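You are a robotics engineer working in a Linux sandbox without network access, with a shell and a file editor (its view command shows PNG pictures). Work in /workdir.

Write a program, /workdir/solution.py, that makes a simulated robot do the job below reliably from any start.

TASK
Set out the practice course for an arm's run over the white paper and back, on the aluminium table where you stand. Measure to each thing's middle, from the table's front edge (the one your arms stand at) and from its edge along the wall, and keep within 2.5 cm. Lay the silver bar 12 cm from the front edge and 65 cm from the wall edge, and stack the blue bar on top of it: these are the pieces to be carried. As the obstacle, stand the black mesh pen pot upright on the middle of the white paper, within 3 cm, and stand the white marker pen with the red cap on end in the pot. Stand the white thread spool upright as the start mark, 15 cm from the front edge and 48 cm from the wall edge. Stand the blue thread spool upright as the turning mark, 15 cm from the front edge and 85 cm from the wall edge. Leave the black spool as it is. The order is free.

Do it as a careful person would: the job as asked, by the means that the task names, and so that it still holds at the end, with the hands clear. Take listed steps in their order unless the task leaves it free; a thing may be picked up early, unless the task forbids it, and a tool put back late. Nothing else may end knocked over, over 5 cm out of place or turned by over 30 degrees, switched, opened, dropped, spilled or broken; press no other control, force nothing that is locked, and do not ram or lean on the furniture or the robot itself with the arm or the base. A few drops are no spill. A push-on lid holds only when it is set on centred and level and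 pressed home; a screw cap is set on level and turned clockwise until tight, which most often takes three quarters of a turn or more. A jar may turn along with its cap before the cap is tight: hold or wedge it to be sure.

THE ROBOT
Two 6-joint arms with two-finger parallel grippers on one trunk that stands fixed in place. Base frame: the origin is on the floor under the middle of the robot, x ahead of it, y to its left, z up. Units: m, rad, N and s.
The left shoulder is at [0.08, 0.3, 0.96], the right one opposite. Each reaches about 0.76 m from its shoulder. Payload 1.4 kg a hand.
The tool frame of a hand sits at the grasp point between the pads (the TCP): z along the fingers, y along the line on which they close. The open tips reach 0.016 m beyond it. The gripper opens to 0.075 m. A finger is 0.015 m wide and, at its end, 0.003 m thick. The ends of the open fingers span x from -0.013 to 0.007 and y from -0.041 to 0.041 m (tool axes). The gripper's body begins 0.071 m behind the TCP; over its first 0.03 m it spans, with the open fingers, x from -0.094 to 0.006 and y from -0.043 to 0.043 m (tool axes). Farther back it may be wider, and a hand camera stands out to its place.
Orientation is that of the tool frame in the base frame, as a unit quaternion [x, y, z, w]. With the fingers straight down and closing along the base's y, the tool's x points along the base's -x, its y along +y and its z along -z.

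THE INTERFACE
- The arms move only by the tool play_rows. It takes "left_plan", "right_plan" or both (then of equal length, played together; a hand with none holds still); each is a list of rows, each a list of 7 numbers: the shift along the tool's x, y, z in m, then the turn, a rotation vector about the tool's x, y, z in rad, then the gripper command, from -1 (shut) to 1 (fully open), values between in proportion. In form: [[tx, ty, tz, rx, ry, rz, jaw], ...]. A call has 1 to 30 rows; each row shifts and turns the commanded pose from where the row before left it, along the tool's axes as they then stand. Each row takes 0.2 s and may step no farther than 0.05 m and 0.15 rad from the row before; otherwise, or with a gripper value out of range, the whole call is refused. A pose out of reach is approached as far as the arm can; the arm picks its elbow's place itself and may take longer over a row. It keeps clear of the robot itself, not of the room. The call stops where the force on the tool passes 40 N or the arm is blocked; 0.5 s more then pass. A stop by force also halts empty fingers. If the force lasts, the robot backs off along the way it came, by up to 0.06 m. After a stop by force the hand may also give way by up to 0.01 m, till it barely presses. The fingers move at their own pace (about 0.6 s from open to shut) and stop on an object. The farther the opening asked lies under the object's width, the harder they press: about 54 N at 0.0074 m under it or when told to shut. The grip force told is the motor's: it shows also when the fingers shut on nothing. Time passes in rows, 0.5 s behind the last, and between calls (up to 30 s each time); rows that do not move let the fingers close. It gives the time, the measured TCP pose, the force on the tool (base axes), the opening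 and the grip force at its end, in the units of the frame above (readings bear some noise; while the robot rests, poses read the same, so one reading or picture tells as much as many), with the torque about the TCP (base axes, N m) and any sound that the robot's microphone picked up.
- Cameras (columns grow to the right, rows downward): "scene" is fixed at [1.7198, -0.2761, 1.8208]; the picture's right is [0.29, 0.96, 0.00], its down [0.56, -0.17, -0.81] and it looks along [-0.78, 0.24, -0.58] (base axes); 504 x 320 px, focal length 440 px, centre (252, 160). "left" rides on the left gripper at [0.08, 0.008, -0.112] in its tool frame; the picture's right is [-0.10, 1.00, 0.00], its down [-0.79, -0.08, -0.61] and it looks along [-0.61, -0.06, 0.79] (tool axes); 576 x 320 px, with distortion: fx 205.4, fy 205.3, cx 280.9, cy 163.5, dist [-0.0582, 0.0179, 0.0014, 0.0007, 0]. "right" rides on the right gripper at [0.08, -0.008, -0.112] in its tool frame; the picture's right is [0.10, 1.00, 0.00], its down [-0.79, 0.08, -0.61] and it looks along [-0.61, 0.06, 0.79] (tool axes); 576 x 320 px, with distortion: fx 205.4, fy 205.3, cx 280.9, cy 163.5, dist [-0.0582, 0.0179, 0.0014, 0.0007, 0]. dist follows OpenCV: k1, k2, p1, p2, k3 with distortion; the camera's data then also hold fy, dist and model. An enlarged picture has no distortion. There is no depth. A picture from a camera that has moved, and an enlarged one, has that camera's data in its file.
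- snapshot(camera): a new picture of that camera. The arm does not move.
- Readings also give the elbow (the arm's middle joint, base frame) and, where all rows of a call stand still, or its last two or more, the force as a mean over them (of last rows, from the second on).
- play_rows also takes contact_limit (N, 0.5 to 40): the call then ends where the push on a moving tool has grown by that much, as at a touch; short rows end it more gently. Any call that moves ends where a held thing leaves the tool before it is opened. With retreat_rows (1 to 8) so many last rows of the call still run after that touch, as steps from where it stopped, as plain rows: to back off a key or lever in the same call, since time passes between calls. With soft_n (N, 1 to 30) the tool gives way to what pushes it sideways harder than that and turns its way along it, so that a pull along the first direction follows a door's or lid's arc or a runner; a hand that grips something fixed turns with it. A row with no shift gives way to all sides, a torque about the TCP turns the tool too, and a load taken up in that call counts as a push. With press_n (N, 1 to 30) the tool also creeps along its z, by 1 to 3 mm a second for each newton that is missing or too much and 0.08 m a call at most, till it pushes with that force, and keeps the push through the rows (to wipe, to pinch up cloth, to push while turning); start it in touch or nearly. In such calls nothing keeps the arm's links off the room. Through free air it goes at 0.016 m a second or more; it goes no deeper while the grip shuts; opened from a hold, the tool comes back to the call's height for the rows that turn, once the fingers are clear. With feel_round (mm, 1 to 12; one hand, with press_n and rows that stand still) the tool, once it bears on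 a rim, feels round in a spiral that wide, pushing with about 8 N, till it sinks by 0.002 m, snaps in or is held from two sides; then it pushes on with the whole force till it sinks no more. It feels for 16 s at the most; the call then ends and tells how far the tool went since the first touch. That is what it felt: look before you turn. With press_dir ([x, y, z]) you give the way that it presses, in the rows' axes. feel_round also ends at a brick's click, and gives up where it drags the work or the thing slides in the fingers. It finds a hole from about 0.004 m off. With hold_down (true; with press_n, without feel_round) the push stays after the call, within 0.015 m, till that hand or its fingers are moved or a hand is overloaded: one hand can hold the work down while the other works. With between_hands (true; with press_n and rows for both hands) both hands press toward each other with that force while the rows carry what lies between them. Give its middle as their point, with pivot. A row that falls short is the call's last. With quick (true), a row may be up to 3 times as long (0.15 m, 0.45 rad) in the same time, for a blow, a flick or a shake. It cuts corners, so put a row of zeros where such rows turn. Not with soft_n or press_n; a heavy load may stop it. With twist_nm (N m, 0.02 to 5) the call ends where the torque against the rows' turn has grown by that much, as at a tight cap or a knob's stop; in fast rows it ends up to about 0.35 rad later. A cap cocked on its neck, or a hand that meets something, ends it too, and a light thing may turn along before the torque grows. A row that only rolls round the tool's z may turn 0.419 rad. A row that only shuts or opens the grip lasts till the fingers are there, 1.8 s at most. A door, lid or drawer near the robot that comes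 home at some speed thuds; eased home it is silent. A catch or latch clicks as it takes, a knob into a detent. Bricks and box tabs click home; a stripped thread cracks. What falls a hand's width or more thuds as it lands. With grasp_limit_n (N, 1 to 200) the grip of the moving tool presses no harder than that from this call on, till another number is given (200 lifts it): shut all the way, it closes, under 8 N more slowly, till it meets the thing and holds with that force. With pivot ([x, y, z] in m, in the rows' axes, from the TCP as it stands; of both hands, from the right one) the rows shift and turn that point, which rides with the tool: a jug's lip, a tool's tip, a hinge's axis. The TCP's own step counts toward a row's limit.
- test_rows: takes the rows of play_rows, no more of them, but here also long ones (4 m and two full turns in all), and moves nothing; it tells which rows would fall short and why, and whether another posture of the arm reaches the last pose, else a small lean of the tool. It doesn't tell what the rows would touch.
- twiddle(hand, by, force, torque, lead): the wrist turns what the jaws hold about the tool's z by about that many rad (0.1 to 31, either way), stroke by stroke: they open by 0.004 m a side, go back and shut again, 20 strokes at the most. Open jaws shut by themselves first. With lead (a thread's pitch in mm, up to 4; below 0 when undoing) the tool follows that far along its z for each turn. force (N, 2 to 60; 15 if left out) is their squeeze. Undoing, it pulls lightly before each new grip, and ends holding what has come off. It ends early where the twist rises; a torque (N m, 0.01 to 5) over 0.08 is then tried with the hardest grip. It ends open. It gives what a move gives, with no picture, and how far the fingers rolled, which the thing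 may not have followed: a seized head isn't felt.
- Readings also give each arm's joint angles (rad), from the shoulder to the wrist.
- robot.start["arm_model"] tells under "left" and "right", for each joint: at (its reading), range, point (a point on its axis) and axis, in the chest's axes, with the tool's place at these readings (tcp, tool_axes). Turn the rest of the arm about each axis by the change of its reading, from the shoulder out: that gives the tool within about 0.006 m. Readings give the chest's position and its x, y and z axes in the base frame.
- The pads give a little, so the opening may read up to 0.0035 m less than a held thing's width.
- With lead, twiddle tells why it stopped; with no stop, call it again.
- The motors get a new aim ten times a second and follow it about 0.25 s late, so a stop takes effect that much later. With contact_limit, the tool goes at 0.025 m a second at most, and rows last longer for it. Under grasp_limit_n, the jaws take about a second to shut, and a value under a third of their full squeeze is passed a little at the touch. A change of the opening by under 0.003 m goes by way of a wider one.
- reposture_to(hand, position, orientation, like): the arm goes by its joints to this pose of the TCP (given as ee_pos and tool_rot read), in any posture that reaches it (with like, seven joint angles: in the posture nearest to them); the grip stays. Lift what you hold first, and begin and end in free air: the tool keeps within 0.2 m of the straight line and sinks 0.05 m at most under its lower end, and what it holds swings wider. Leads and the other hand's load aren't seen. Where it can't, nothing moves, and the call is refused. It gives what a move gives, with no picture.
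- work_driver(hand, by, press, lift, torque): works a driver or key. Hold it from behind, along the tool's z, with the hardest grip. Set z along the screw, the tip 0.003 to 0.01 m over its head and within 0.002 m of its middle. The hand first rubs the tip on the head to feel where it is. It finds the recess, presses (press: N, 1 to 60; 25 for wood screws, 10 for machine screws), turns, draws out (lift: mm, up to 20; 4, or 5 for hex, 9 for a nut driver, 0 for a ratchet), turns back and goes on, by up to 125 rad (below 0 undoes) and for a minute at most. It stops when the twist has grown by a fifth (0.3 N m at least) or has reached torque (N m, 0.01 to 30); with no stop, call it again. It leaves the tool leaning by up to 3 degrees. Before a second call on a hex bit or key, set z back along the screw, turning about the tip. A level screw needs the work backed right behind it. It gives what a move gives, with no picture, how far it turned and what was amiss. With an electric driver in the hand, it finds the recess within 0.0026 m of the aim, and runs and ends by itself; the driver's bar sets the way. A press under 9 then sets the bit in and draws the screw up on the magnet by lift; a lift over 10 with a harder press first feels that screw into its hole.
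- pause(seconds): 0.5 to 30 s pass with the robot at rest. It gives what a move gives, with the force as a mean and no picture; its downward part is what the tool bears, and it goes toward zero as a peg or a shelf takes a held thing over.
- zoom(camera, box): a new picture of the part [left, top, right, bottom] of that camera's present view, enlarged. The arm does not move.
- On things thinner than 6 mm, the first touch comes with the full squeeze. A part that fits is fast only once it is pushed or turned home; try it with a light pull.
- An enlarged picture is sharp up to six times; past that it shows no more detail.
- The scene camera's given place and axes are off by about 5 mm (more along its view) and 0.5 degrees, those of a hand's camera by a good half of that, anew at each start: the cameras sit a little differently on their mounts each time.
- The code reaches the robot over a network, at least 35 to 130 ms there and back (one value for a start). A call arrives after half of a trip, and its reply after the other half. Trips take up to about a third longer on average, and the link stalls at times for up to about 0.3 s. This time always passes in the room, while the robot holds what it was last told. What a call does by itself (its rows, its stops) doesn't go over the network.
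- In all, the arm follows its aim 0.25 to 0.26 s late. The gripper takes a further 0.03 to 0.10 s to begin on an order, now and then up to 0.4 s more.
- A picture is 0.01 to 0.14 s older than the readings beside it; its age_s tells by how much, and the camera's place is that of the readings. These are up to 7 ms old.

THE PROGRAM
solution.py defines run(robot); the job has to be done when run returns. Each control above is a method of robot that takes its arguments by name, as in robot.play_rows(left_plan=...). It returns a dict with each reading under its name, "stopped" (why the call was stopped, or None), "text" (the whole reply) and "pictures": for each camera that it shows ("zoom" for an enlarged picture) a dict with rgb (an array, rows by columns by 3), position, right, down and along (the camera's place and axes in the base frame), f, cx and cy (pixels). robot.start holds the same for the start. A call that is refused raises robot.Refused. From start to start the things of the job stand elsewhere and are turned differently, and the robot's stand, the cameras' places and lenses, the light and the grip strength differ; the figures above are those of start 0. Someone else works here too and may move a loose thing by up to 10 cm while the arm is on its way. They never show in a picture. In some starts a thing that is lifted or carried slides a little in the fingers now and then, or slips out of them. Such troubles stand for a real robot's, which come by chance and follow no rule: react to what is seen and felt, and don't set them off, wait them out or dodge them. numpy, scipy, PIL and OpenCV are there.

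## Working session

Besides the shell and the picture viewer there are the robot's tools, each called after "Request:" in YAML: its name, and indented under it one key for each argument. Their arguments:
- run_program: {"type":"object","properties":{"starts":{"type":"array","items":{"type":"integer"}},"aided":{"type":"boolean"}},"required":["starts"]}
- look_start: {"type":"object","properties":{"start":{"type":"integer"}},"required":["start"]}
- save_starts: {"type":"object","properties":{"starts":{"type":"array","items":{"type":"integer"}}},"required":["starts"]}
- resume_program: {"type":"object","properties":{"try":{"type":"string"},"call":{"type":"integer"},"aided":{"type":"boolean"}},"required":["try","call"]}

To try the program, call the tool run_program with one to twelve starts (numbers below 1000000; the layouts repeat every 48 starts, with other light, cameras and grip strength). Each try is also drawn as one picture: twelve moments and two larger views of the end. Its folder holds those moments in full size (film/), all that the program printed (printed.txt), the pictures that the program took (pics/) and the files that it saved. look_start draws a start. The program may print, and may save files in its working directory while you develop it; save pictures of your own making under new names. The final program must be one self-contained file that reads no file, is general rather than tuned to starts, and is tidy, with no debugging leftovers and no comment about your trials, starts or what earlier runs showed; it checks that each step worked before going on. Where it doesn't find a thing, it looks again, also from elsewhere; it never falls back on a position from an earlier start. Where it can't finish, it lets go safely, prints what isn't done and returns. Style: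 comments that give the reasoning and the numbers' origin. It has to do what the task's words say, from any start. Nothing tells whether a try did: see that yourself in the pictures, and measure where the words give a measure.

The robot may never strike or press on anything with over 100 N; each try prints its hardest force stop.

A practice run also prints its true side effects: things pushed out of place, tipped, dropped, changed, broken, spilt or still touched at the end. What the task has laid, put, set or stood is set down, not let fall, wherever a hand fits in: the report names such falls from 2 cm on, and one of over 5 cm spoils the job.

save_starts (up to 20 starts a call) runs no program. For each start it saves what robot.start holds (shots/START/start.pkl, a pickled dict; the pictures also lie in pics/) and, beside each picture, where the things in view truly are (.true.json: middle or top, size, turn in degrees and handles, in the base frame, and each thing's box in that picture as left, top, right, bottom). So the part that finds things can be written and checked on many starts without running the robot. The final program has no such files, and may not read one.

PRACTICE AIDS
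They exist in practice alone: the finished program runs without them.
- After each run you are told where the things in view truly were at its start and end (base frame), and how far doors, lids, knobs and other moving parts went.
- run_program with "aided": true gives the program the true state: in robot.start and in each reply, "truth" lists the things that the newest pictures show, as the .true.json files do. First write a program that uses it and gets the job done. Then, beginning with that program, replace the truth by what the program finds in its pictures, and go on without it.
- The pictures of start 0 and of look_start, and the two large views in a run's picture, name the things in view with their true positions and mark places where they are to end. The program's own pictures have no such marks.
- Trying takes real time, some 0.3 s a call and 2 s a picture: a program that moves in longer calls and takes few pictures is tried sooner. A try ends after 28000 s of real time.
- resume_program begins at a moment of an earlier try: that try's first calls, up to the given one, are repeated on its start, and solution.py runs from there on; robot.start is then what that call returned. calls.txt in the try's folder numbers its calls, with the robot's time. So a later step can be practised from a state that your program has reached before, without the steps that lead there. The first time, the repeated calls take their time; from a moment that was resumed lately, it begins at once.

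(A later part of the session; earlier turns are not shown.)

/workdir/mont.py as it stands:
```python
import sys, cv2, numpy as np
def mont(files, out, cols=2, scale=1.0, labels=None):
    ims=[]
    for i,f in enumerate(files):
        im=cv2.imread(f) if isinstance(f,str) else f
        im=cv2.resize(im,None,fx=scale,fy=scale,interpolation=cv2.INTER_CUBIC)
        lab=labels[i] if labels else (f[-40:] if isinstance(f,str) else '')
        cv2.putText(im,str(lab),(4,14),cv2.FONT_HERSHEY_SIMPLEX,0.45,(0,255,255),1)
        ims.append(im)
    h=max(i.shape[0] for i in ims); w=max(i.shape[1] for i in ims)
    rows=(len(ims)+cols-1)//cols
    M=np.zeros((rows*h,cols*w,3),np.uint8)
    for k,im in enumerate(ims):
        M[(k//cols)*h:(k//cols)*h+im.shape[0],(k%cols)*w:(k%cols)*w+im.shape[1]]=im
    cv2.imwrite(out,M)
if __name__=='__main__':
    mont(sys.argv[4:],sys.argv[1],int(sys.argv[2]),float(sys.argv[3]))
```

View /workdir/view/b.png

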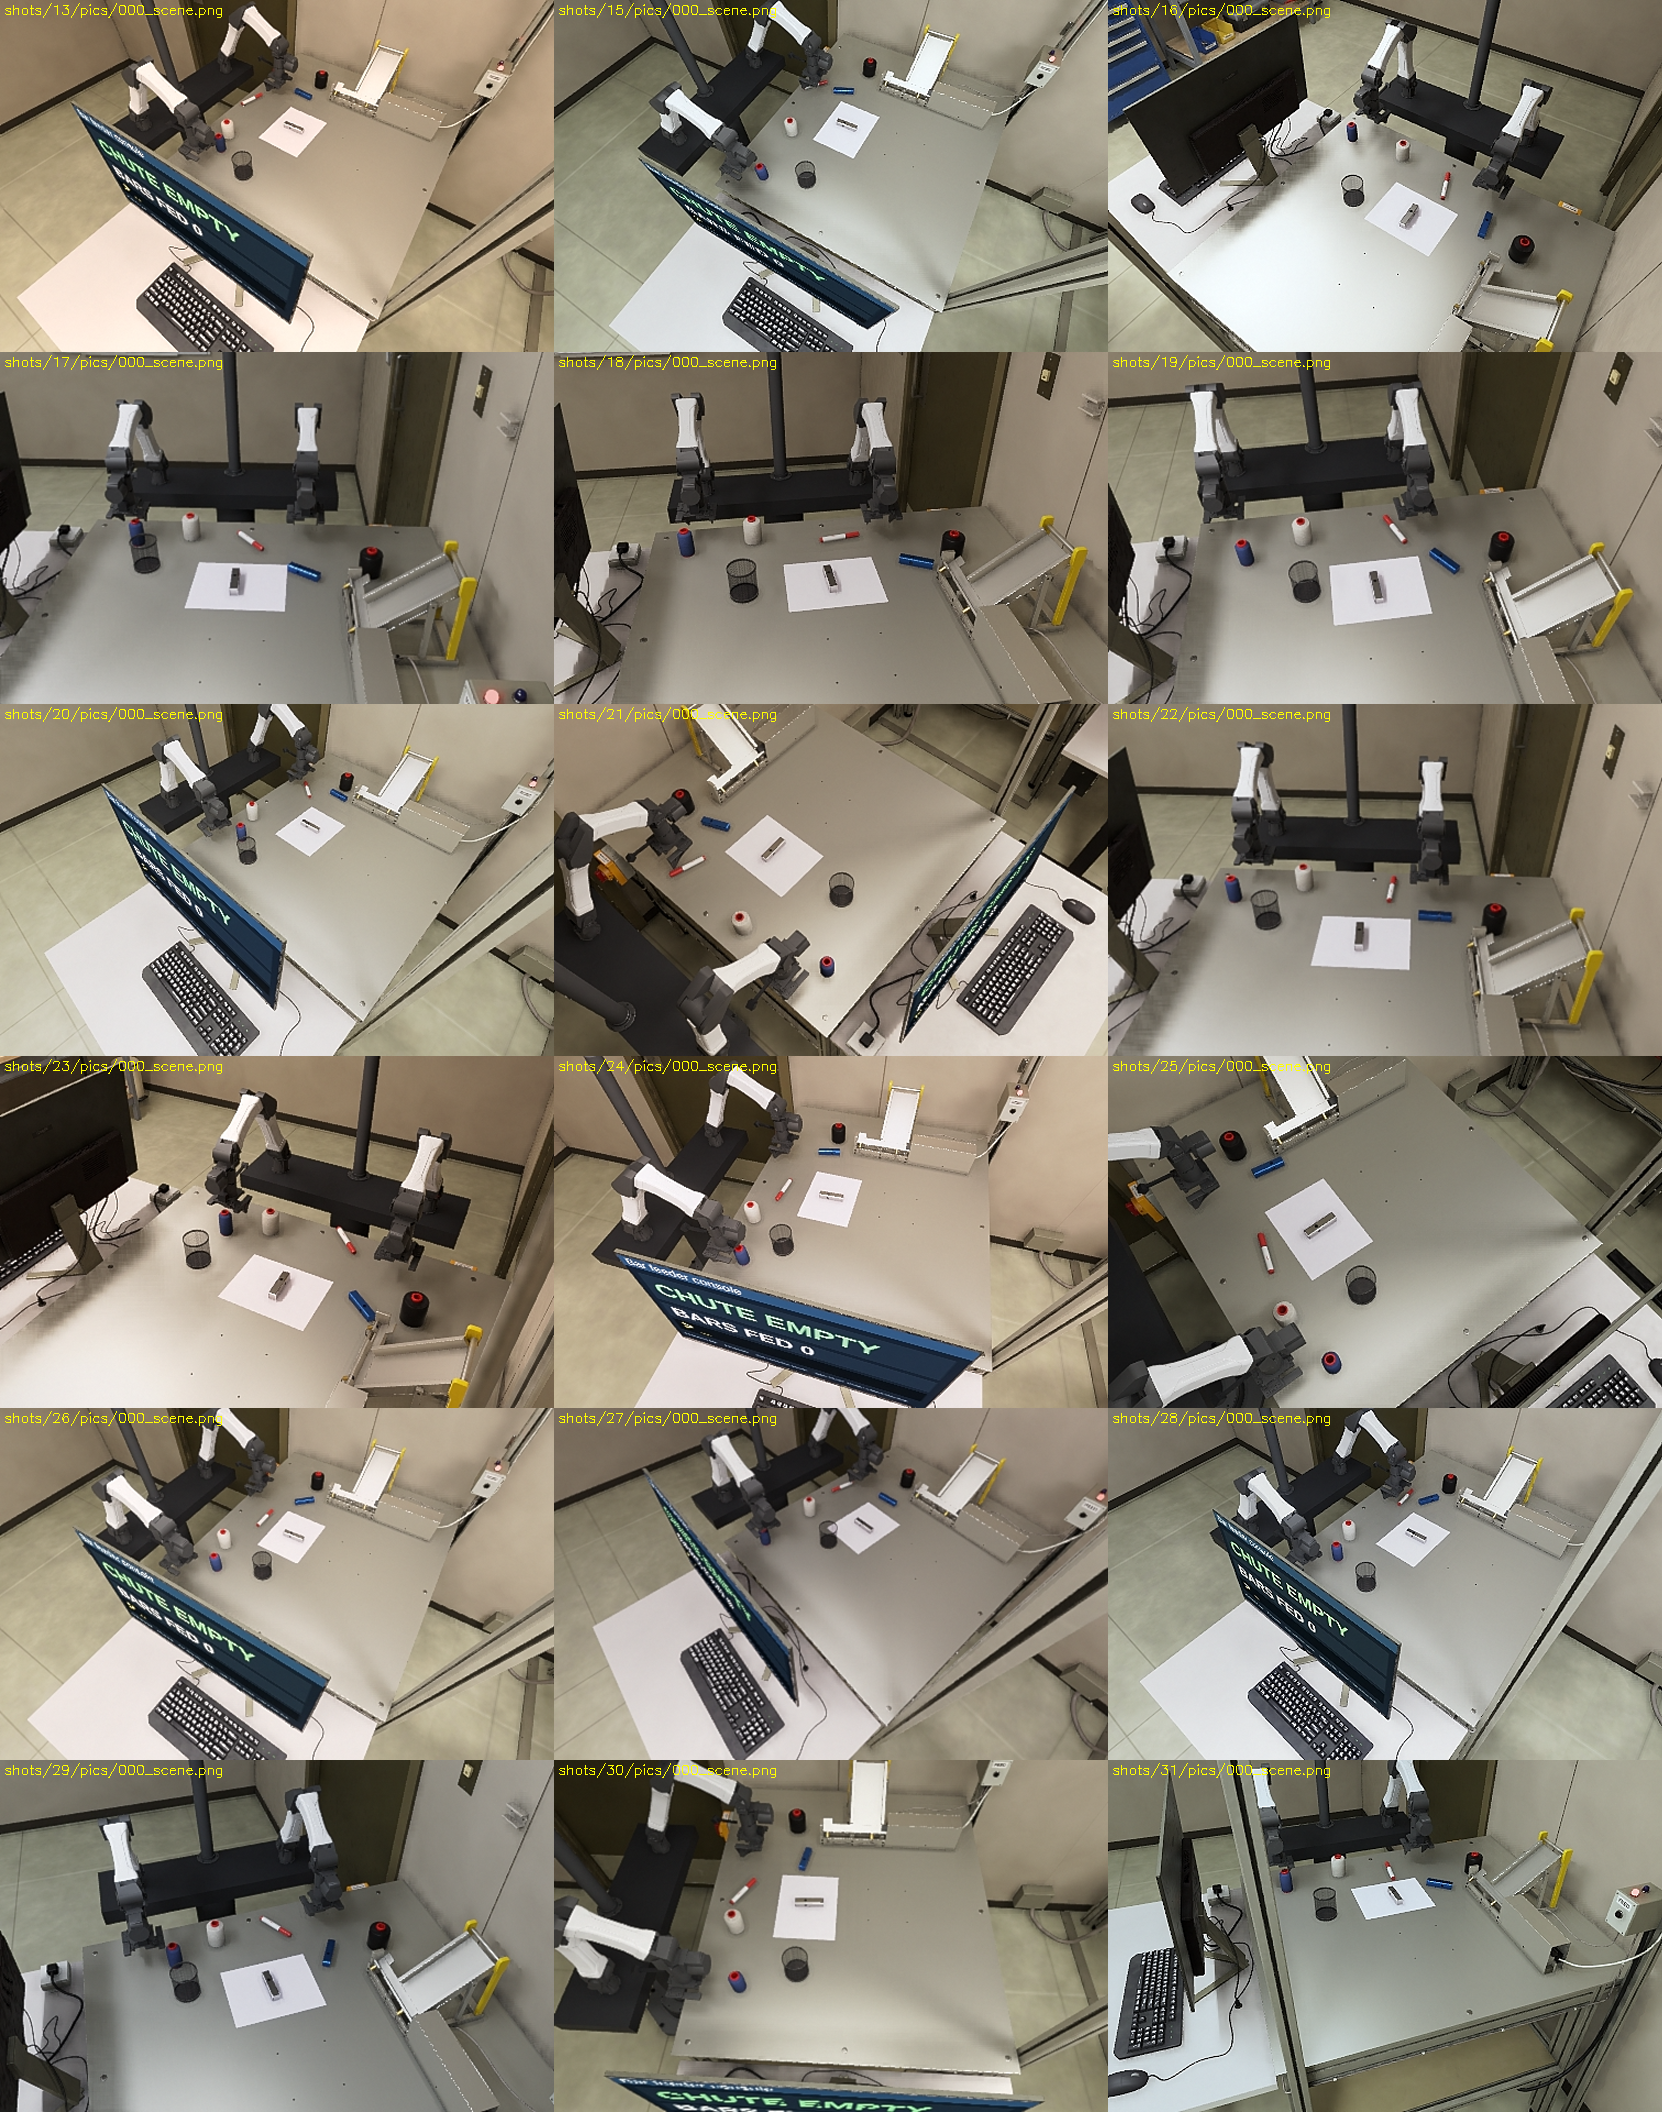

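```bash
cd /workdir; cat > tab.py <<'E'
import json,pickle,glob,numpy as np,os
def truth(s):
    T={}
    for c in ['scene','left','right']:
        for t in json.load(open(f'shots/{s}/pics/000_{c}.true.json'))['things']:
            n=t['name']
            k={'raw aluminium bar':'silver','aluminium table top':'table','finished anodised bar':'bluebar','pen pot':'pot','sheet of paper':'paper','marker pen':'marker','thread spool':'black'}.get(n,n)
            if n=='part-used thread spool': k='white' if t['size'][0]>0.05 else 'blue'
            T[k]=t
    return T
if __name__=='__main__':
  A={}
  for s in sorted(int(x) for x in os.listdir('shots')):
    if not os.path.exists(f'shots/{s}/start.pkl'): continue
    T=truth(s); tb=T['table']; fx=tb['top'][0]-.5095; wy=tb['top'][1]+.598
    o=f"{s:2d} f{fx:.3f} w{wy:.3f} z{tb['top'][2]} {tb['yaw']}"
    for k in ['bluebar','marker','white','blue','pot','silver','paper','black']:
        c=T[k]['centre']; u,v=c[0]-fx,wy-c[1]; A.setdefault(k,[]).append((u,v,c[0],c[1]))
        o+=f" |{k[:5]} {u:.2f},{v:.2f}"+(f" {T[k]['yaw']:4.0f}" if k in('bluebar','marker') else '')
    print(o, [k for k in T if k not in A and k not in('table','computer plug','power lead')])
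  for k,v in A.items(): print(k,np.min(v,0).round(3),np.max(v,0).round(3))
E
python3 tab.py
```

```text
 0 f0.362 w0.744 z0.85 -90.0 |blueb 0.33,0.35   64 |marke 0.14,0.47 -155 |white 0.10,0.77 |blue 0.12,1.09 |pot 0.38,0.87 |silve 0.35,0.65 |paper 0.36,0.64 |black 0.29,0.25 []
 1 f0.312 w0.694 z0.85 -90.0 |blueb 0.23,0.41   40 |marke 0.07,0.49 -148 |white 0.10,0.81 |blue 0.16,0.93 |pot 0.29,0.89 |silve 0.35,0.64 |paper 0.36,0.64 |black 0.28,0.25 []
 2 f0.362 w0.744 z0.85 -90.0 |blueb 0.29,0.39  -56 |marke 0.09,0.64 -127 |white 0.14,0.76 |blue 0.21,1.00 |pot 0.25,0.90 |silve 0.36,0.65 |paper 0.36,0.64 |black 0.29,0.25 ['keyboard lead']
 3 f0.312 w0.744 z0.85 -90.0 |blueb 0.24,0.35  -83 |marke 0.11,0.51   70 |white 0.12,0.82 |blue 0.14,1.09 |pot 0.25,0.93 |silve 0.36,0.65 |paper 0.36,0.64 |black 0.28,0.25 ['main switch', 'keyboard lead']
 4 f0.312 w0.644 z0.85 -90.0 |blueb 0.25,0.34   63 |marke 0.08,0.42  -64 |white 0.10,0.83 |blue 0.16,1.01 |pot 0.41,0.92 |silve 0.37,0.64 |paper 0.36,0.64 |black 0.28,0.25 []
 5 f0.312 w0.644 z0.85 -90.0 |blueb 0.26,0.34  111 |marke 0.11,0.50   58 |white 0.11,0.79 |blue 0.13,0.91 |pot 0.33,0.86 |silve 0.36,0.63 |paper 0.36,0.64 |black 0.28,0.25 []
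 6 f0.312 w0.744 z0.85 -90.0 |blueb 0.30,0.44  141 |marke 0.16,0.54  -91 |white 0.10,0.87 |blue 0.15,1.09 |pot 0.37,0.87 |silve 0.35,0.64 |paper 0.36,0.64 |black 0.28,0.25 ['keyboard lead']
 7 f0.312 w0.744 z0.85 -90.0 |blueb 0.32,0.46   67 |marke 0.18,0.42  147 |white 0.10,0.84 |blue 0.16,1.07 |pot 0.25,0.85 |silve 0.36,0.63 |paper 0.36,0.64 |black 0.28,0.25 ['keyboard lead']
 8 f0.312 w0.744 z0.85 -90.0 |blueb 0.29,0.38  -19 |marke 0.12,0.56  158 |white 0.08,0.77 |blue 0.13,1.04 |pot 0.28,0.92 |silve 0.35,0.65 |paper 0.36,0.64 |black 0.28,0.25 ['keyboard lead']
 9 f0.312 w0.744 z0.85 -90.0 |blueb 0.28,0.39  -77 |marke 0.17,0.58   19 |white 0.09,0.82 |blue 0.15,0.91 |pot 0.39,0.88 |silve 0.36,0.65 |paper 0.36,0.64 |black 0.28,0.25 ['keyboard lead']
10 f0.312 w0.744 z0.85 -90.0 |blueb 0.34,0.43  -65 |marke 0.13,0.44   16 |white 0.08,0.83 |blue 0.14,0.99 |pot 0.39,0.84 |silve 0.36,0.63 |paper 0.36,0.64 |black 0.28,0.25 ['keyboard lead']
11 f0.312 w0.744 z0.85 -90.0 |blueb 0.27,0.38  -63 |marke 0.12,0.59 -162 |white 0.09,0.77 |blue 0.12,0.99 |pot 0.27,0.93 |silve 0.36,0.65 |paper 0.36,0.64 |black 0.28,0.25 ['main switch', 'keyboard lead']
12 f0.312 w0.794 z0.85 -90.0 |blueb 0.29,0.40 -149 |marke 0.04,0.65 -150 |white 0.10,0.77 |blue 0.14,1.04 |pot 0.28,0.86 |silve 0.35,0.65 |paper 0.36,0.64 |black 0.28,0.25 ['keyboard lead']
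13 f0.312 w0.744 z0.85 -90.0 |blueb 0.25,0.38  -95 |marke 0.05,0.57   74 |white 0.12,0.85 |blue 0.15,0.94 |pot 0.33,0.99 |silve 0.35,0.64 |paper 0.36,0.64 |black 0.28,0.25 ['keyboard lead']
15 f0.362 w0.794 z0.85 -90.0 |blueb 0.23,0.44  115 |marke 0.08,0.47   50 |white 0.14,0.79 |blue 0.16,1.06 |pot 0.34,0.98 |silve 0.35,0.64 |paper 0.36,0.64 |black 0.29,0.25 ['keyboard lead']
16 f0.312 w0.744 z0.85 -90.0 |blueb 0.24,0.40  -81 |marke 0.16,0.60 -160 |white 0.12,0.83 |blue 0.15,1.08 |pot 0.41,0.87 |silve 0.36,0.65 |paper 0.36,0.64 |black 0.28,0.25 ['keyboard lead']
17 f0.362 w0.744 z0.85 -90.0 |blueb 0.30,0.45  -30 |marke 0.13,0.63   42 |white 0.10,0.83 |blue 0.15,1.00 |pot 0.27,0.94 |silve 0.35,0.65 |paper 0.36,0.64 |black 0.29,0.25 ['keyboard lead']
18 f0.312 w0.744 z0.85 -90.0 |blueb 0.31,0.37  -28 |marke 0.13,0.58   98 |white 0.10,0.87 |blue 0.14,1.08 |pot 0.37,0.90 |silve 0.35,0.65 |paper 0.36,0.64 |black 0.28,0.25 ['keyboard lead']
19 f0.312 w0.794 z0.85 -90.0 |blueb 0.29,0.43  -55 |marke 0.13,0.56 -159 |white 0.13,0.86 |blue 0.19,1.03 |pot 0.34,0.85 |silve 0.36,0.65 |paper 0.36,0.64 |black 0.28,0.25 ['keyboard lead']
20 f0.362 w0.694 z0.85 -90.0 |blueb 0.30,0.34   87 |marke 0.14,0.41  141 |white 0.08,0.77 |blue 0.15,0.91 |pot 0.26,0.98 |silve 0.35,0.63 |paper 0.36,0.64 |black 0.29,0.25 []
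21 f0.312 w0.694 z0.85 -90.0 |blueb 0.31,0.39 -158 |marke 0.12,0.45  164 |white 0.08,0.77 |blue 0.15,1.07 |pot 0.38,0.93 |silve 0.36,0.63 |paper 0.36,0.64 |black 0.28,0.25 ['main switch']
22 f0.312 w0.744 z0.85 -90.0 |blueb 0.24,0.42  177 |marke 0.10,0.57  175 |white 0.10,0.86 |blue 0.18,1.09 |pot 0.28,0.95 |silve 0.35,0.66 |paper 0.36,0.64 |black 0.28,0.25 ['keyboard lead']
23 f0.312 w0.644 z0.85 -90.0 |blueb 0.31,0.39  143 |marke 0.05,0.54   44 |white 0.12,0.79 |blue 0.19,0.92 |pot 0.36,0.92 |silve 0.35,0.64 |paper 0.36,0.64 |black 0.28,0.25 []
24 f0.362 w0.744 z0.85 -90.0 |blueb 0.27,0.36  103 |marke 0.14,0.66  -96 |white 0.08,0.84 |blue 0.13,1.04 |pot 0.25,0.95 |silve 0.36,0.65 |paper 0.36,0.64 |black 0.29,0.25 ['keyboard lead']
25 f0.312 w0.644 z0.85 -90.0 |blueb 0.34,0.37   84 |marke 0.18,0.63   75 |white 0.13,0.84 |blue 0.16,1.02 |pot 0.34,0.89 |silve 0.36,0.65 |paper 0.36,0.64 |black 0.28,0.25 ['main switch']
26 f0.362 w0.794 z0.85 -90.0 |blueb 0.29,0.40  135 |marke 0.18,0.61   90 |white 0.12,0.86 |blue 0.18,0.99 |pot 0.36,0.91 |silve 0.37,0.65 |paper 0.36,0.64 |black 0.29,0.25 ['keyboard lead']
27 f0.312 w0.744 z0.85 -90.0 |blueb 0.31,0.42   95 |marke 0.07,0.52  -98 |white 0.11,0.78 |blue 0.13,1.05 |pot 0.32,0.84 |silve 0.36,0.65 |paper 0.36,0.64 |black 0.28,0.25 ['keyboard lead']
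28 f0.312 w0.794 z0.85 -90.0 |blueb 0.26,0.39  154 |marke 0.15,0.44   98 |white 0.12,0.83 |blue 0.18,0.95 |pot 0.37,0.99 |silve 0.36,0.63 |paper 0.36,0.64 |black 0.28,0.25 ['keyboard lead']
29 f0.312 w0.694 z0.85 -90.0 |blueb 0.28,0.42   58 |marke 0.11,0.55   32 |white 0.11,0.76 |blue 0.17,0.91 |pot 0.29,0.89 |silve 0.35,0.64 |paper 0.36,0.64 |black 0.28,0.25 ['keyboard lead']
30 f0.312 w0.694 z0.85 -90.0 |blueb 0.33,0.42  -11 |marke 0.11,0.59   58 |white 0.11,0.75 |blue 0.16,0.97 |pot 0.34,0.91 |silve 0.36,0.63 |paper 0.36,0.64 |black 0.28,0.25 ['main switch']
31 f0.312 w0.744 z0.85 -90.0 |blueb 0.34,0.43  143 |marke 0.17,0.58  173 |white 0.12,0.80 |blue 0.17,1.03 |pot 0.39,0.92 |silve 0.36,0.63 |paper 0.36,0.64 |black 0.28,0.25 ['keyboard lead']
bluebar [0.23  0.337 0.544 0.255] [0.342 0.462 0.688 0.408]
marker [0.044 0.406 0.357 0.014] [0.184 0.66  0.543 0.353]
white [ 0.081  0.75   0.393 -0.196] [0.137 0.872 0.499 0.024]
blue [ 0.117  0.909  0.433 -0.376] [ 0.213  1.095  0.575 -0.16 ]
pot [ 0.247  0.837  0.559 -0.286] [ 0.412  0.991  0.743 -0.059]
silver [ 0.347  0.634  0.659 -0.006] [0.37  0.655 0.732 0.16 ]
paper [0.356 0.642 0.668 0.002] [0.356 0.642 0.718 0.152]
black [0.284 0.249 0.597 0.395] [0.286 0.249 0.647 0.545]
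```

Request:
look_start:
  start: 3

```text
time: 0.0
left_ee_pos: [0.3965, 0.3002, 0.8859]
left_tool_rot: [0.0, 1.0, -0.004, -0.001]
left_ft_force: [0.1, 0.3, 1.0]
left_ft_torque: [-0.03, 0.01, -0.03]
left_grip_width: 0.0751
left_grasp_force: 0.1
left_joint angles: [-0.005, 0.466, 0.0, 1.627, 1.051, 1.562, -0.003]
left_elbow: [0.2004, 0.3014, 1.1936]
right_ee_pos: [0.3064, -0.3, 0.8846]
right_tool_rot: [0.0, 1.0, 0.003, 0.002]
right_ft_force: [0.6, 0.3, -0.7]
right_ft_torque: [-0.02, -0.01, 0.01]
right_grip_width: 0.0753
right_grasp_force: 0.0
right_joint angles: [-0.003, 0.138, 0.0, 2.065, 0.935, 1.564, -0.003]
right_elbow: [0.1137, -0.3001, 1.2201]
chest position: [0.0002, -0.0003, 0.9601]
chest axes: [[1.0, 0.0, 0.0], [0.0, 1.0, 0.0], [0.0, 0.0, 1.0]]
pictures: runs/003_start3/pics/000_scene.png, runs/003_start3/pics/000_right.png, runs/003_start3/pics/000_left.png
```

```bash
cd /workdir; python3 mont.py view/a.png 1 2.6 runs/003_start3/pics/000_scene.png runs/003_start3/pics/000_left.png; cat shots/3/pics/000_left.true.json
```

```text
{"time_s": 0.0, "things": [{"name": "raw aluminium bar", "centre": [0.67, 0.096, 0.863], "size": [0.025, 0.105, 0.025], "yaw": -87.0, "tilt": 0, "foot_top_z": [0.85, 0.875], "box": [146, 258, 193, 299]}, {"name": "aluminium table top", "top": [0.822, 0.146, 0.85], "size": [1.196, 1.019], "yaw": -90.0}, {"name": "finished anodised bar", "centre": [0.557, 0.392, 0.862], "size": [0.025, 0.105, 0.025], "yaw": -83.0, "tilt": 0, "foot_top_z": [0.85, 0.875]}, {"name": "pen pot", "centre": [0.559, -0.186, 0.899], "size": [0.08, 0.08, 0.098], "yaw": -172.0, "tilt": 0, "foot_top_z": [0.85, 0.948], "box": [-21, 240, -3, 264]}, {"name": "sheet of paper", "centre": [0.668, 0.102, 0.85], "corners": [[0.775, -0.038, 0.85], [0.777, 0.241, 0.85],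 [0.561, 0.242, 0.85], [0.559, -0.037, 0.85]], "top_z": 0.85, "box": [58, 235, 253, 296]}, {"name": "marker pen", "centre": [0.423, 0.233, 0.859], "size": [0.135, 0.02, 0.018], "yaw": 70.0, "tilt": 0, "foot_top_z": [0.85, 0.868], "box": [124, 131, 287, 189]}, {"name": "part-used thread spool", "centre": [0.432, -0.074, 0.895], "size": [0.057, 0.057, 0.09], "yaw": 25.0, "tilt": 0, "foot_top_z": [0.85, 0.94]}, {"name": "part-used thread spool", "centre": [0.448, -0.351, 0.895], "size": [0.045, 0.045, 0.09], "yaw": -12.0, "tilt": 0, "foot_top_z": [0.85, 0.94]}, {"name": "computer plug", "centre": [0.38, -0.55, 0.838], "size": [0.034, 0.036, 0.045], "yaw": -90.0, "tilt": 0, "foot_top_z": [0.815, 0.86]}, {"name": "thread spool", "centre": [0.597, 0.495, 0.895], "size": [0.071, 0.071, 0.09], "yaw": -90.0, "tilt": 0, "foot_top_z": [0.85, 0.94], "box": [413, 235, 499, 327]}, {"name": "main switch", "centre": [0.22, 0.58, 0.748], "handles": [[0.214, 0.58, 0.748]], "moves": "turns", "axis": [1.0, 0.0, 0.0], "pivot": [0.226, 0.58, 0.748], "now": 90.0, "shut_open": [0.0, 90.0]}, {"name": "power lead", "centre": [0.586, -0.551, 0.836], "corners": [[0.7, -0.585, 0.81], [0.495, -0.479, 0.805], [0.411, -0.55, 0.849], [0.695, -0.613, 0.838]], "top_z": 0.95}, {"name": "keyboard lead", "centre": [0.624, -0.603, 0.82], "corners": [[0.73, -0.687, 0.807], [0.671, -0.54, 0.811], [0.535, -0.55, 0.802], [0.613, -0.66, 0.802]], "top_z": 0.95}]}
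```

View /workdir/view/a.png

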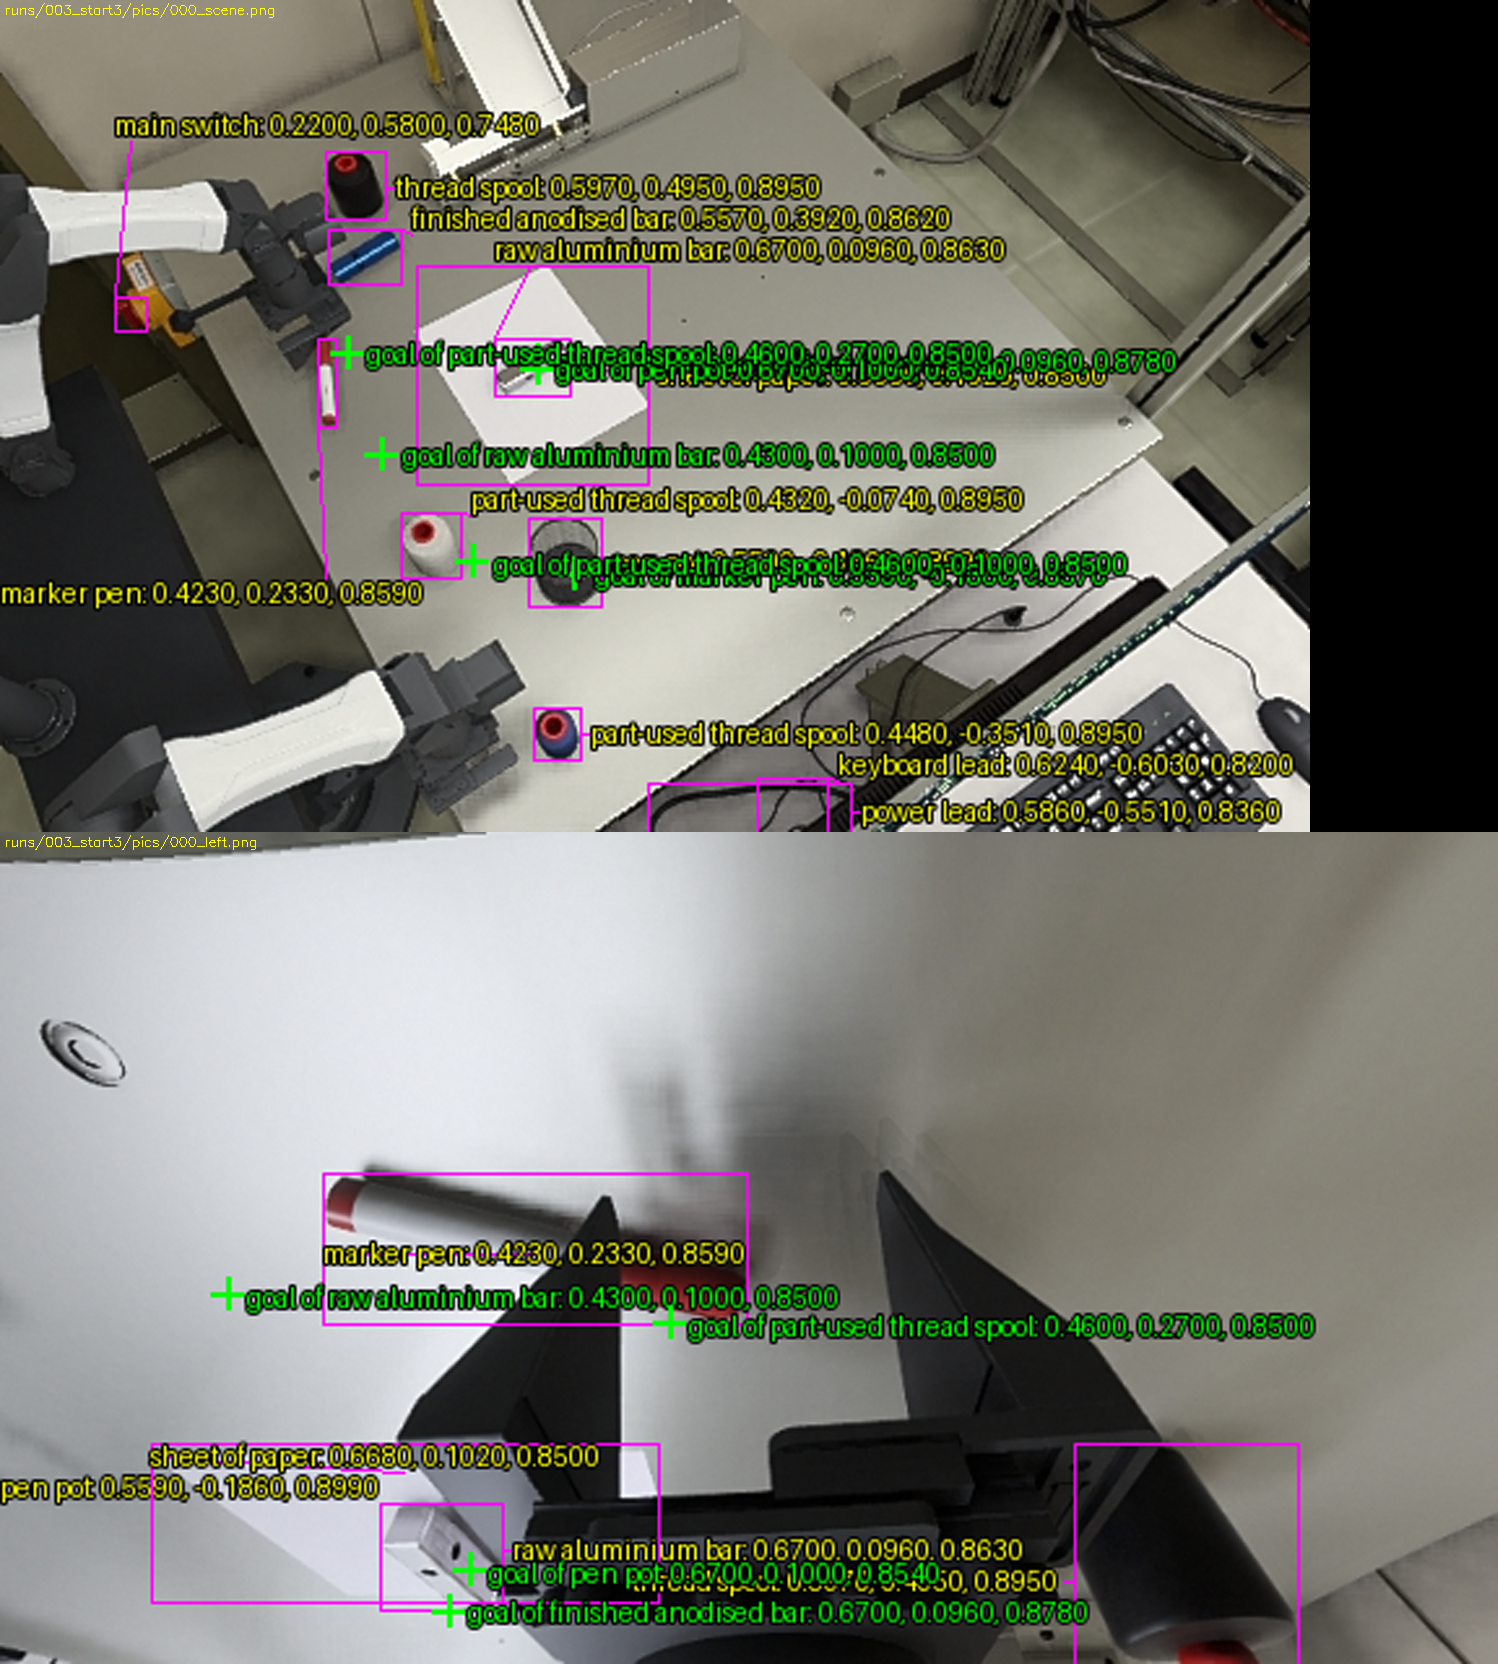

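```bash
cd /workdir; mkdir -p dev; cat > dev/kin0.py <<'E'
import pickle, numpy as np
from scipy.spatial.transform import Rotation as Rot
np.set_printoptions(precision=4,suppress=True,linewidth=150)
for s in [0,1,2]:
  d=pickle.load(open(f'shots/{s}/start.pkl','rb'))
  for side in ['left','right']:
    m=d['arm_model'][side]
    P=np.array(m['point']);A=np.array(m['axis']);q=np.array(m['at'])
    R=np.array(m['tool_axes']).T; t=np.array(m['tcp'])
    # nearest point of J5 and J6 axes
    M=np.stack([A[5],-A[6]],1); k=np.linalg.lstsq(M,P[6]-P[5],rcond=None)[0]
    W=P[5]+k[0]*A[5]
    print(side,'L1',np.linalg.norm(P[3]-P[1]),'L2',np.linalg.norm(P[4]-P[3]),'L3',np.linalg.norm(W-P[4]),'W in tool',R.T@(W-t),'a6',R.T@A[6])
    ang=lambda v: np.arctan2(v[0],v[2])
    print('   off',ang(P[3]-P[1])-q[1],ang(P[4]-P[3])-q[1]-q[3],ang(W-P[4])%(2*np.pi)-q[1]-q[3]-q[4], q)
E
python3 dev/kin0.py
```

```text
left L1 0.26403562259664887 L2 0.25225275023277743 L3 0.07401585796140364 W in tool [-0.0439  0.     -0.1663] a6 [ 0. -0. -1.]
   off 1.95024612638095e-05 -0.2398187073408231 0.0007115218563622516 [ 0.0023  0.4658  0.      1.628   1.0472  1.5643 -0.0044]
right L1 0.2639801128873158 L2 0.2523041220432199 L3 0.073994140267654 W in tool [-0.044   0.     -0.1663] a6 [-0.     -0.      1.0001]
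   off -0.00017736455600747547 -0.24036337125765583 0.0004584778110002796 [-0.0052  0.1374  0.      2.0654  0.9339  1.5633 -0.0059]
left L1 0.26399100363459355 L2 0.25216948665530486 L3 0.07405466182025287 W in tool [-0.044  -0.0001 -0.1663] a6 [ 0.     -0.     -1.0001]
   off 0.000234040973317029 -0.240357987664384 0.00030041551905135577 [ 0.0049  0.4644  0.      1.626   1.0474  1.5781 -0.0042]
right L1 0.2639800560648474 L2 0.25222785333899983 L3 0.07396674709573356 W in tool [-0.044   0.     -0.1663] a6 [-0.      0.      0.9999]
   off 2.6354439925380113e-06 -0.2402162818836986 0.0001306963468062916 [-0.0047  0.1372  0.      2.0647  0.9304  1.5657 -0.0047]
left L1 0.2639462255839246 L2 0.2522366745737027 L3 0.07399173885821787 W in tool [-0.044  -0.0001 -0.1664] a6 [ 0.0001  0.     -1.0001]
   off 1.9681813737182363e-05 -0.24040212912548786 0.0003523466765609218 [-0.0007  0.466   0.      1.6268  1.054   1.5769 -0.0047]
right L1 0.2639913256150664 L2 0.2522127276724948 L3 0.0739507078406871 W in tool [-0.044   0.     -0.1664] a6 [-0.     -0.      1.0001]
   off 8.088556554652904e-06 -0.24016651086332397 0.00024976458765268994 [-0.0024  0.4663  0.      1.6287  1.0427  1.5647 -0.0045]
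```

```bash
cd /workdir; cat > dev/kin.py <<'E'
import numpy as np
from scipy.spatial.transform import Rotation as Rot
np.set_printoptions(precision=4,suppress=True,linewidth=170)
L1,L2,L3,BEND=0.264,0.2522,0.074,0.2403
WT=np.array([-0.044,0,-0.1663])
R0=np.diag([-1.,1,-1])
def Rx(a): return Rot.from_rotvec([a,0,0]).as_matrix()
def Ry(a): return Rot.from_rotvec([0,a,0]).as_matrix()
def Rz(a): return Rot.from_rotvec([0,0,a]).as_matrix()
def wrap(a): return (a+np.pi)%(2*np.pi)-np.pi
def fk(side,q):
    s=1 if side=='left' else -1
    phi=-s*q[0]; a1=q[1]; a2=a1+q[3]-BEND; a3=a1+q[3]+q[4]
    r=0.02+L1*np.sin(a1)+L2*np.sin(a2)+L3*np.sin(a3); z=0.96+L1*np.cos(a1)+L2*np.cos(a2)+L3*np.cos(a3)
    W=np.array([0.06+r*np.cos(phi),s*0.3+r*np.sin(phi),z])
    R=Rz(phi)@Ry(a3-np.pi)@Rx(s*(q[5]-np.pi/2))@Rz(s*q[6])@R0
    return W-R@WT,R
def ik(side,p,R):
    s=1 if side=='left' else -1
    W=p+R@WT; dx,dy=W[0]-0.06,W[1]-s*0.3; phi=np.arctan2(dy,dx)
    M=Rz(-phi)@R@R0
    b=np.arcsin(-M[1,2]); t=np.arctan2(M[0,2],M[2,2]); c=np.arctan2(M[1,0],M[1,1])
    a3=t+np.pi
    r=np.hypot(dx,dy)-0.02-L3*np.sin(a3); z=W[2]-0.96-L3*np.cos(a3); d=np.hypot(r,z)
    if d>L1+L2: return None,L1+L2-d
    e=np.arccos((d*d-L1*L1-L2*L2)/(2*L1*L2))
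    a1=np.arctan2(r,z)-np.arctan2(L2*np.sin(e),L1+L2*np.cos(e))
    q=np.array([-s*phi,a1,0,e+BEND,wrap(a3-a1-e-BEND),np.pi/2+s*b,s*c])
    if abs(q[4])>1.536 or abs(b)>1.536 or abs(c)>2.059 or q[3]>3.05: return None,0
    return q,L1+L2-d
def tool(az,tilt,roll=0):
    return Rz(az)@Ry(-tilt)@Rz(roll)@R0
if __name__=='__main__':
    import pickle
    d=pickle.load(open('shots/0/start.pkl','rb'))
    for side in ['left','right']:
        p,R=fk(side,d[side+'_joint angles']); print(p,Rot.from_matrix(R).as_quat(),d[side+'_ee_pos'],d[side+'_tool_rot'],ik(side,p,R))
    for z in [0.868,0.915,0.935,0.98,1.05]:
        o=[]
        for t in range(0,91,10):
            rs=[r for r in np.arange(0.1,0.8,0.005) if (lambda x:x[0] is not None and x[1]>0.008)(ik('left',np.array([0.06+r,0.3,z]),tool(0,np.radians(t))))]
            o.append(f"{t}:{min(rs):.2f}-{max(rs):.3f}" if rs else f"{t}:-")
        print(z,*o)
E
python3 dev/kin.py
```

```text
[0.3969 0.2983 0.8851] [ 0.0025  1.     -0.0034  0.0003] [0.3969, 0.2986, 0.8852] [0.004, 1.0, -0.003, 0.0] (array([ 0.002,  0.466,  0.   ,  1.628,  1.047,  1.564, -0.003]), np.float64(0.1192790508036845))
[ 0.3065 -0.3003  0.8847] [-0.      1.      0.0034  0.0023] [0.3064, -0.3003, 0.8847] [0.0, 1.0, 0.004, 0.003] (array([-0.005,  0.138,  0.   ,  2.065,  0.934,  1.564, -0.005]), np.float64(0.20020518075393495))
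0.868 0:0.10-0.460 10:0.10-0.500 20:0.10-0.545 30:0.10-0.590 40:0.10-0.630 50:0.10-0.670 60:0.13-0.705 70:0.15-0.735 80:0.24-0.755 90:0.51-0.765
0.915 0:0.10-0.440 10:0.10-0.485 20:0.10-0.525 30:0.10-0.575 40:0.10-0.620 50:0.10-0.660 60:0.13-0.700 70:0.15-0.730 80:0.16-0.755 90:0.17-0.765
0.935 0:0.10-0.425 10:0.10-0.475 20:0.10-0.520 30:0.10-0.565 40:0.10-0.610 50:0.10-0.655 60:0.13-0.695 70:0.15-0.725 80:0.16-0.750 90:0.17-0.765
0.98 0:0.10-0.380 10:0.10-0.450 20:0.10-0.495 30:0.10-0.540 40:0.10-0.590 50:0.10-0.635 60:0.13-0.680 70:0.15-0.715 80:0.16-0.745 90:0.17-0.760
1.05 0:- 10:0.15-0.360 20:0.11-0.445 30:0.10-0.495 40:0.10-0.545 50:0.10-0.600 60:0.13-0.645 70:0.15-0.690 80:0.16-0.725 90:0.17-0.750/workdir/dev/kin.py:26: RuntimeWarning: invalid value encountered in arccos
  e=np.arccos((d*d-L1*L1-L2*L2)/(2*L1*L2))
```

```bash
cd /workdir; cat > dev/rec.py <<'E'
import pickle as _pk, time as _tm
class Rec:
    def __init__(s,r): s.r=r; s.start=r.start; s.Refused=r.Refused; s.log=[('start',{},r.start)]
    def __getattr__(s,n):
        f=getattr(s.r,n)
        def g(**k):
            try: o=f(**k)
            except s.Refused as e:
                s.log.append((n,k,{'refused':str(e)})); raise
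            s.log.append((n,k,o)); return o
        return g
    def note(s,n,v): s.log.append(('note',n,v))
    def save(s): _pk.dump(s.log,open('log.pkl','wb'))
E
cat > dev/exp1.py <<'E'
def quat(R): return Rot.from_matrix(R).as_quat().tolist()
def show(o,side,tag,p=None,R=None):
    pm=np.array(o[side+'_ee_pos']); Rm=Rot.from_quat(o[side+'_tool_rot']).as_matrix()
    e='' if p is None else f"err {1000*(pm-p)} mm {np.degrees(Rot.from_matrix(Rm@R.T).as_rotvec())} deg"
    print(tag,o['time'],pm,e,o[side+'_ft_force'],o['stopped'],list(o['pictures']) if 'pictures' in o else None)
def proj(c,p):
    d=np.array(p)-c['position']; z=d@c['along']
    return np.array([c['cx']+c['f']*(d@c['right'])/z,c['cy']+c['f']*(d@c['down'])/z]),z
def zoom_at(r,p,size):
    c=r.start['pictures']['scene']; uv,z=proj(c,p); h=c['f']*size/z/2; w=h*504/320
    box=[max(0,uv[0]-w),max(0,uv[1]-h),min(504,uv[0]+w),min(320,uv[1]+h)]
    return r.zoom(camera='scene',box=[int(round(b)) for b in box])
def run(robot):
    r=Rec(robot)
    try:
        import os; print(os.getcwd(), os.path.exists('/workdir/dev'))
        up=[[0,0,-0.03,0,0,0,1]]*4
        o=r.play_rows(left_plan=up,right_plan=up); print(o['text']); show(o,'left','up')
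        for i in range(3):
            o=r.play_rows(left_plan=[[0,0,0,0,0,0,1]]); show(o,'left','zero')
        o=r.play_rows(left_plan=[[0,0,0.001,0,0,0,1]]); show(o,'left','down1')
        o=r.play_rows(left_plan=[[0,0,-0.001,0,0,0,1]]); show(o,'left','up1')
        o=r.test_rows(left_plan=[[-0.5,0,0,0,0,0,1]]); print(o)
        for side,p in [('left',[0.25,0.42,1.05]),('right',[0.25,-0.42,1.05])]:
            R=tool(0.5*(1 if side=='left' else -1),0.5)
            o=r.reposture_to(hand=side,position=p,orientation=quat(R)); show(o,side,'park',np.array(p),R)
        print(o['text'])
        o=r.snapshot(camera='scene'); print(o['text'])
        o=zoom_at(r,[0.58,0.15,0.85],0.6); print(o['text'],{k:(v if k!='rgb' else v.shape) for k,v in o['pictures']['zoom'].items()})
        zoom_at(r,[0.464,-0.03,0.89],0.2); zoom_at(r,[0.743,-0.13,0.89],0.2); zoom_at(r,[0.712,0.09,0.86],0.2);zoom_at(r,[0.5,0.274,0.86],0.2);zoom_at(r,[0.688,0.4,0.86],0.2)
        zoom_at(r,[0.45,0.7,0.85],0.3)
        o=r.zoom(camera='scene',box=[100,100,200,200]); print({k:(v if k!='rgb' else v.shape) for k,v in o['pictures']['zoom'].items()})
        for side,lst in [('left',[(-.3,.40,1.0,20,0),(-.3,.5,1.0,35,0),(-.3,.6,1.0,55,0),(-.3,.68,1.0,75,0),(-.3,.5,1.03,35,90),(-.3,.5,1.03,35,-90),(-.7,.45,1.02,25,0),(0,.4,0.97,10,0),(-.3,.36,0.95,0,0),(-.3,.45,0.93,20,0),(-.3,.52,0.95,35,0),(0.5,.25,1.05,30,0)]),
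                         ('right',[(.5,.40,1.02,20,0),(.5,.5,1.02,35,0),(.5,.6,1.03,55,0),(.5,.68,1.03,75,0),(.5,.5,1.05,35,90),(.5,.5,1.05,35,-90),(0.2,.4,1.02,20,0)])]:
            s=1 if side=='left' else -1
            for az,rr,z,t,ro in lst:
                p=np.array([0.06+rr*np.cos(az),s*.3+rr*np.sin(az),z]); R=tool(az,np.radians(t),np.radians(ro))
                q,_=ik(side,p,R)
                if q is None: print('no ik',az,rr,z,t,ro); continue
                try: o=r.reposture_to(hand=side,position=p.tolist(),orientation=quat(R),like=q.tolist())
                except robot.Refused as e: print('refused',e); continue
                show(o,side,f'{side} {az,rr,z,t,ro}',p,R)
                r.snapshot(camera=side)
                zoom_at(r,p-0.08*R[:,2],0.3)
    finally: r.save()
E
cat dev/kin.py dev/rec.py dev/exp1.py | sed '/^if __name__/,/print(z,\*o)/d' > solution.py
```

```text
(no output)
```

Request:
run_program:
  starts: [0]
  aided: true

```text
start 0: the program ran to its end; ended at 32 s after 75 calls; force stops 0; side effects: none; picture: runs/004_start0/film.png
truly, at the start (base frame, m): raw aluminium bar middle [0.712, 0.091, 0.863], turned -88.0 degrees; aluminium table top top [0.871, 0.146, 0.85], turned -90.0 degrees; finished anodised bar middle [0.688, 0.397, 0.862], turned 64.0 degrees; pen pot middle [0.743, -0.13, 0.899], turned 177.0 degrees; sheet of paper middle [0.718, 0.102, 0.85]; marker pen middle [0.501, 0.274, 0.859], turned -155.0 degrees; part-used thread spool middle [0.464, -0.03, 0.895], turned 70.0 degrees; part-used thread spool middle [0.479, -0.347, 0.895], turned 0.0 degrees; computer plug middle [0.43, -0.55, 0.838], turned -90.0 degrees; thread spool middle [0.647, 0.495, 0.895], turned -90.0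 degrees; power lead middle [0.636, -0.551, 0.836]
truly, at the end (base frame, m): raw aluminium bar middle [0.712, 0.091, 0.863], turned -88.0 degrees; aluminium table top top [0.871, 0.146, 0.85], turned -90.0 degrees; finished anodised bar middle [0.688, 0.397, 0.862], turned 64.0 degrees; pen pot middle [0.743, -0.13, 0.899], turned 177.0 degrees; sheet of paper middle [0.718, 0.102, 0.85]; marker pen middle [0.501, 0.274, 0.859], turned -155.0 degrees; part-used thread spool middle [0.464, -0.03, 0.895], turned 70.0 degrees; part-used thread spool middle [0.479, -0.347, 0.895], turned 0.0 degrees; main switch middle [0.27, 0.58, 0.748], turned to 90.0 degrees (shut 0.0, open 90.0); computer plug middle [0.43, -0.55, 0.838], turned -90.0 degrees; thread spool middle [0.647, 0.495, 0.895], turned -90.0 degrees; power lead middle [0.636, -0.551, 0.836]
truly, parts that move: main switch turns from 0 (shut) to 90 (open) degrees: 90 at the start, 90 to 90 on the way, 90 at the end
[]
left (-0.3, 0.6, 1.0, 55, 0) 11.3 [0.6291 0.1224 1.0024] err [-4.1019 -0.2879  2.4   ] mm [-0.1931  0.6027 -0.2082] deg [-11.1, 3.6, -2.9] None []
left (-0.3, 0.68, 1.0, 75, 0) 12.3 [0.7059 0.098  1.0002] err [-3.7288 -1.0463  0.2   ] mm [-0.1617  0.5657 -0.2549] deg [-5.9, 1.2, 0.2] None []
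left (-0.3, 0.5, 1.03, 35, 90) 13.7 [0.5404 0.151  1.0258] err [ 2.7318 -1.2399 -4.2   ] mm [ 0.3371 -0.0034 -0.0985] deg [8.1, -3.0, 3.3] None []
left (-0.3, 0.5, 1.03, 35, -90) 15.6 [0.5385 0.1534 1.024 ] err [ 0.8318  1.1601 -6.    ] mm [-0.0735  0.6794  0.1721] deg [4.9, -1.1, 1.9] None []
left (-0.7, 0.45, 1.02, 25, 0) 16.9 [0.4047 0.0109 1.0218] err [0.521 0.798 1.8  ] mm [ 0.049  -0.7504 -0.2152] deg [3.2, -1.6, 2.9] None []
left (0, 0.4, 0.97, 10, 0) 18.2 [0.4623 0.3018 0.9736] err [2.3 1.8 3.6] mm [ 0.3526 -1.022  -0.0842] deg [-3.4, -0.8, -1.2] None []
left (-0.3, 0.36, 0.95, 0, 0) 19.3 [0.4071 0.1915 0.9545] err [ 3.1789 -2.1127  4.5   ] mm [-0.3016 -1.2288 -0.0597] deg [0.0, -0.6, 2.3] None []
left (-0.3, 0.45, 0.93, 20, 0) 20.3 [0.49   0.1654 0.9347] err [ 0.0986 -1.6159  4.7   ] mm [-0.1559 -0.4823 -0.2249] deg [-6.9, 1.2, -0.9] None []
left (-0.3, 0.52, 0.95, 35, 0) 21.2 [0.5535 0.1454 0.9516] err [-3.275  -0.9295  1.6   ] mm [-0.0213  0.2951 -0.1917] deg [-1.3, -1.2, 0.4] None []
left (0.5, 0.25, 1.05, 30, 0) 22.7 [0.2816 0.4219 1.0504] err [2.2044 2.0436 0.4   ] mm [ 0.465  -0.049   0.1324] deg [2.8, 0.9, 3.2] None []
right (0.5, 0.4, 1.02, 20, 0) 24.2 [ 0.4107 -0.1077  1.0215] err [-0.333   0.5298  1.5   ] mm [ 0.5677 -0.57    0.3684] deg [-7.3, -5.1, -4.1] None []
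right (0.5, 0.5, 1.02, 35, 0) 25.2 [ 0.4948 -0.0608  1.021 ] err [-3.9913 -0.5128  1.    ] mm [-0.2027  0.473   0.1096] deg [-0.5, -0.8, 0.9] None []
right (0.5, 0.6, 1.03, 55, 0) 26.2 [ 0.5838 -0.0145  1.0312] err [-2.7495 -2.1553  1.2   ] mm [-0.1796  0.2907 -0.1158] deg [-10.7, -6.4, -3.1] None []
right (0.5, 0.68, 1.03, 75, 0) 27.2 [0.6551 0.0244 1.0362] err [-1.6561 -1.6094  6.2   ] mm [-0.1644  0.1308 -0.1484] deg [-10.8, -6.4, -1.4] None []
right (0.5, 0.5, 1.05, 35, 90) 28.6 [ 0.502  -0.0589  1.0501] err [3.2087 1.3872 0.1   ] mm [ 0.5995 -0.0785 -0.2354] deg [6.1, 4.2, 2.9] None []
right (0.5, 0.5, 1.05, 35, -90) 30.5 [ 0.4985 -0.0596  1.0449] err [-0.2913  0.6872 -5.1   ] mm [-0.4648  0.3926  0.261 ] deg [-2.1, 0.1, -2.4] None []
right (0.2, 0.4, 1.02, 20, 0) 31.9 [ 0.4525 -0.2189  1.0122] err [ 0.4734  1.6323 -7.8   ] mm [ 0.1231  0.9174 -0.112 ] deg [-1.6, 0.1, -3.7] None []
```

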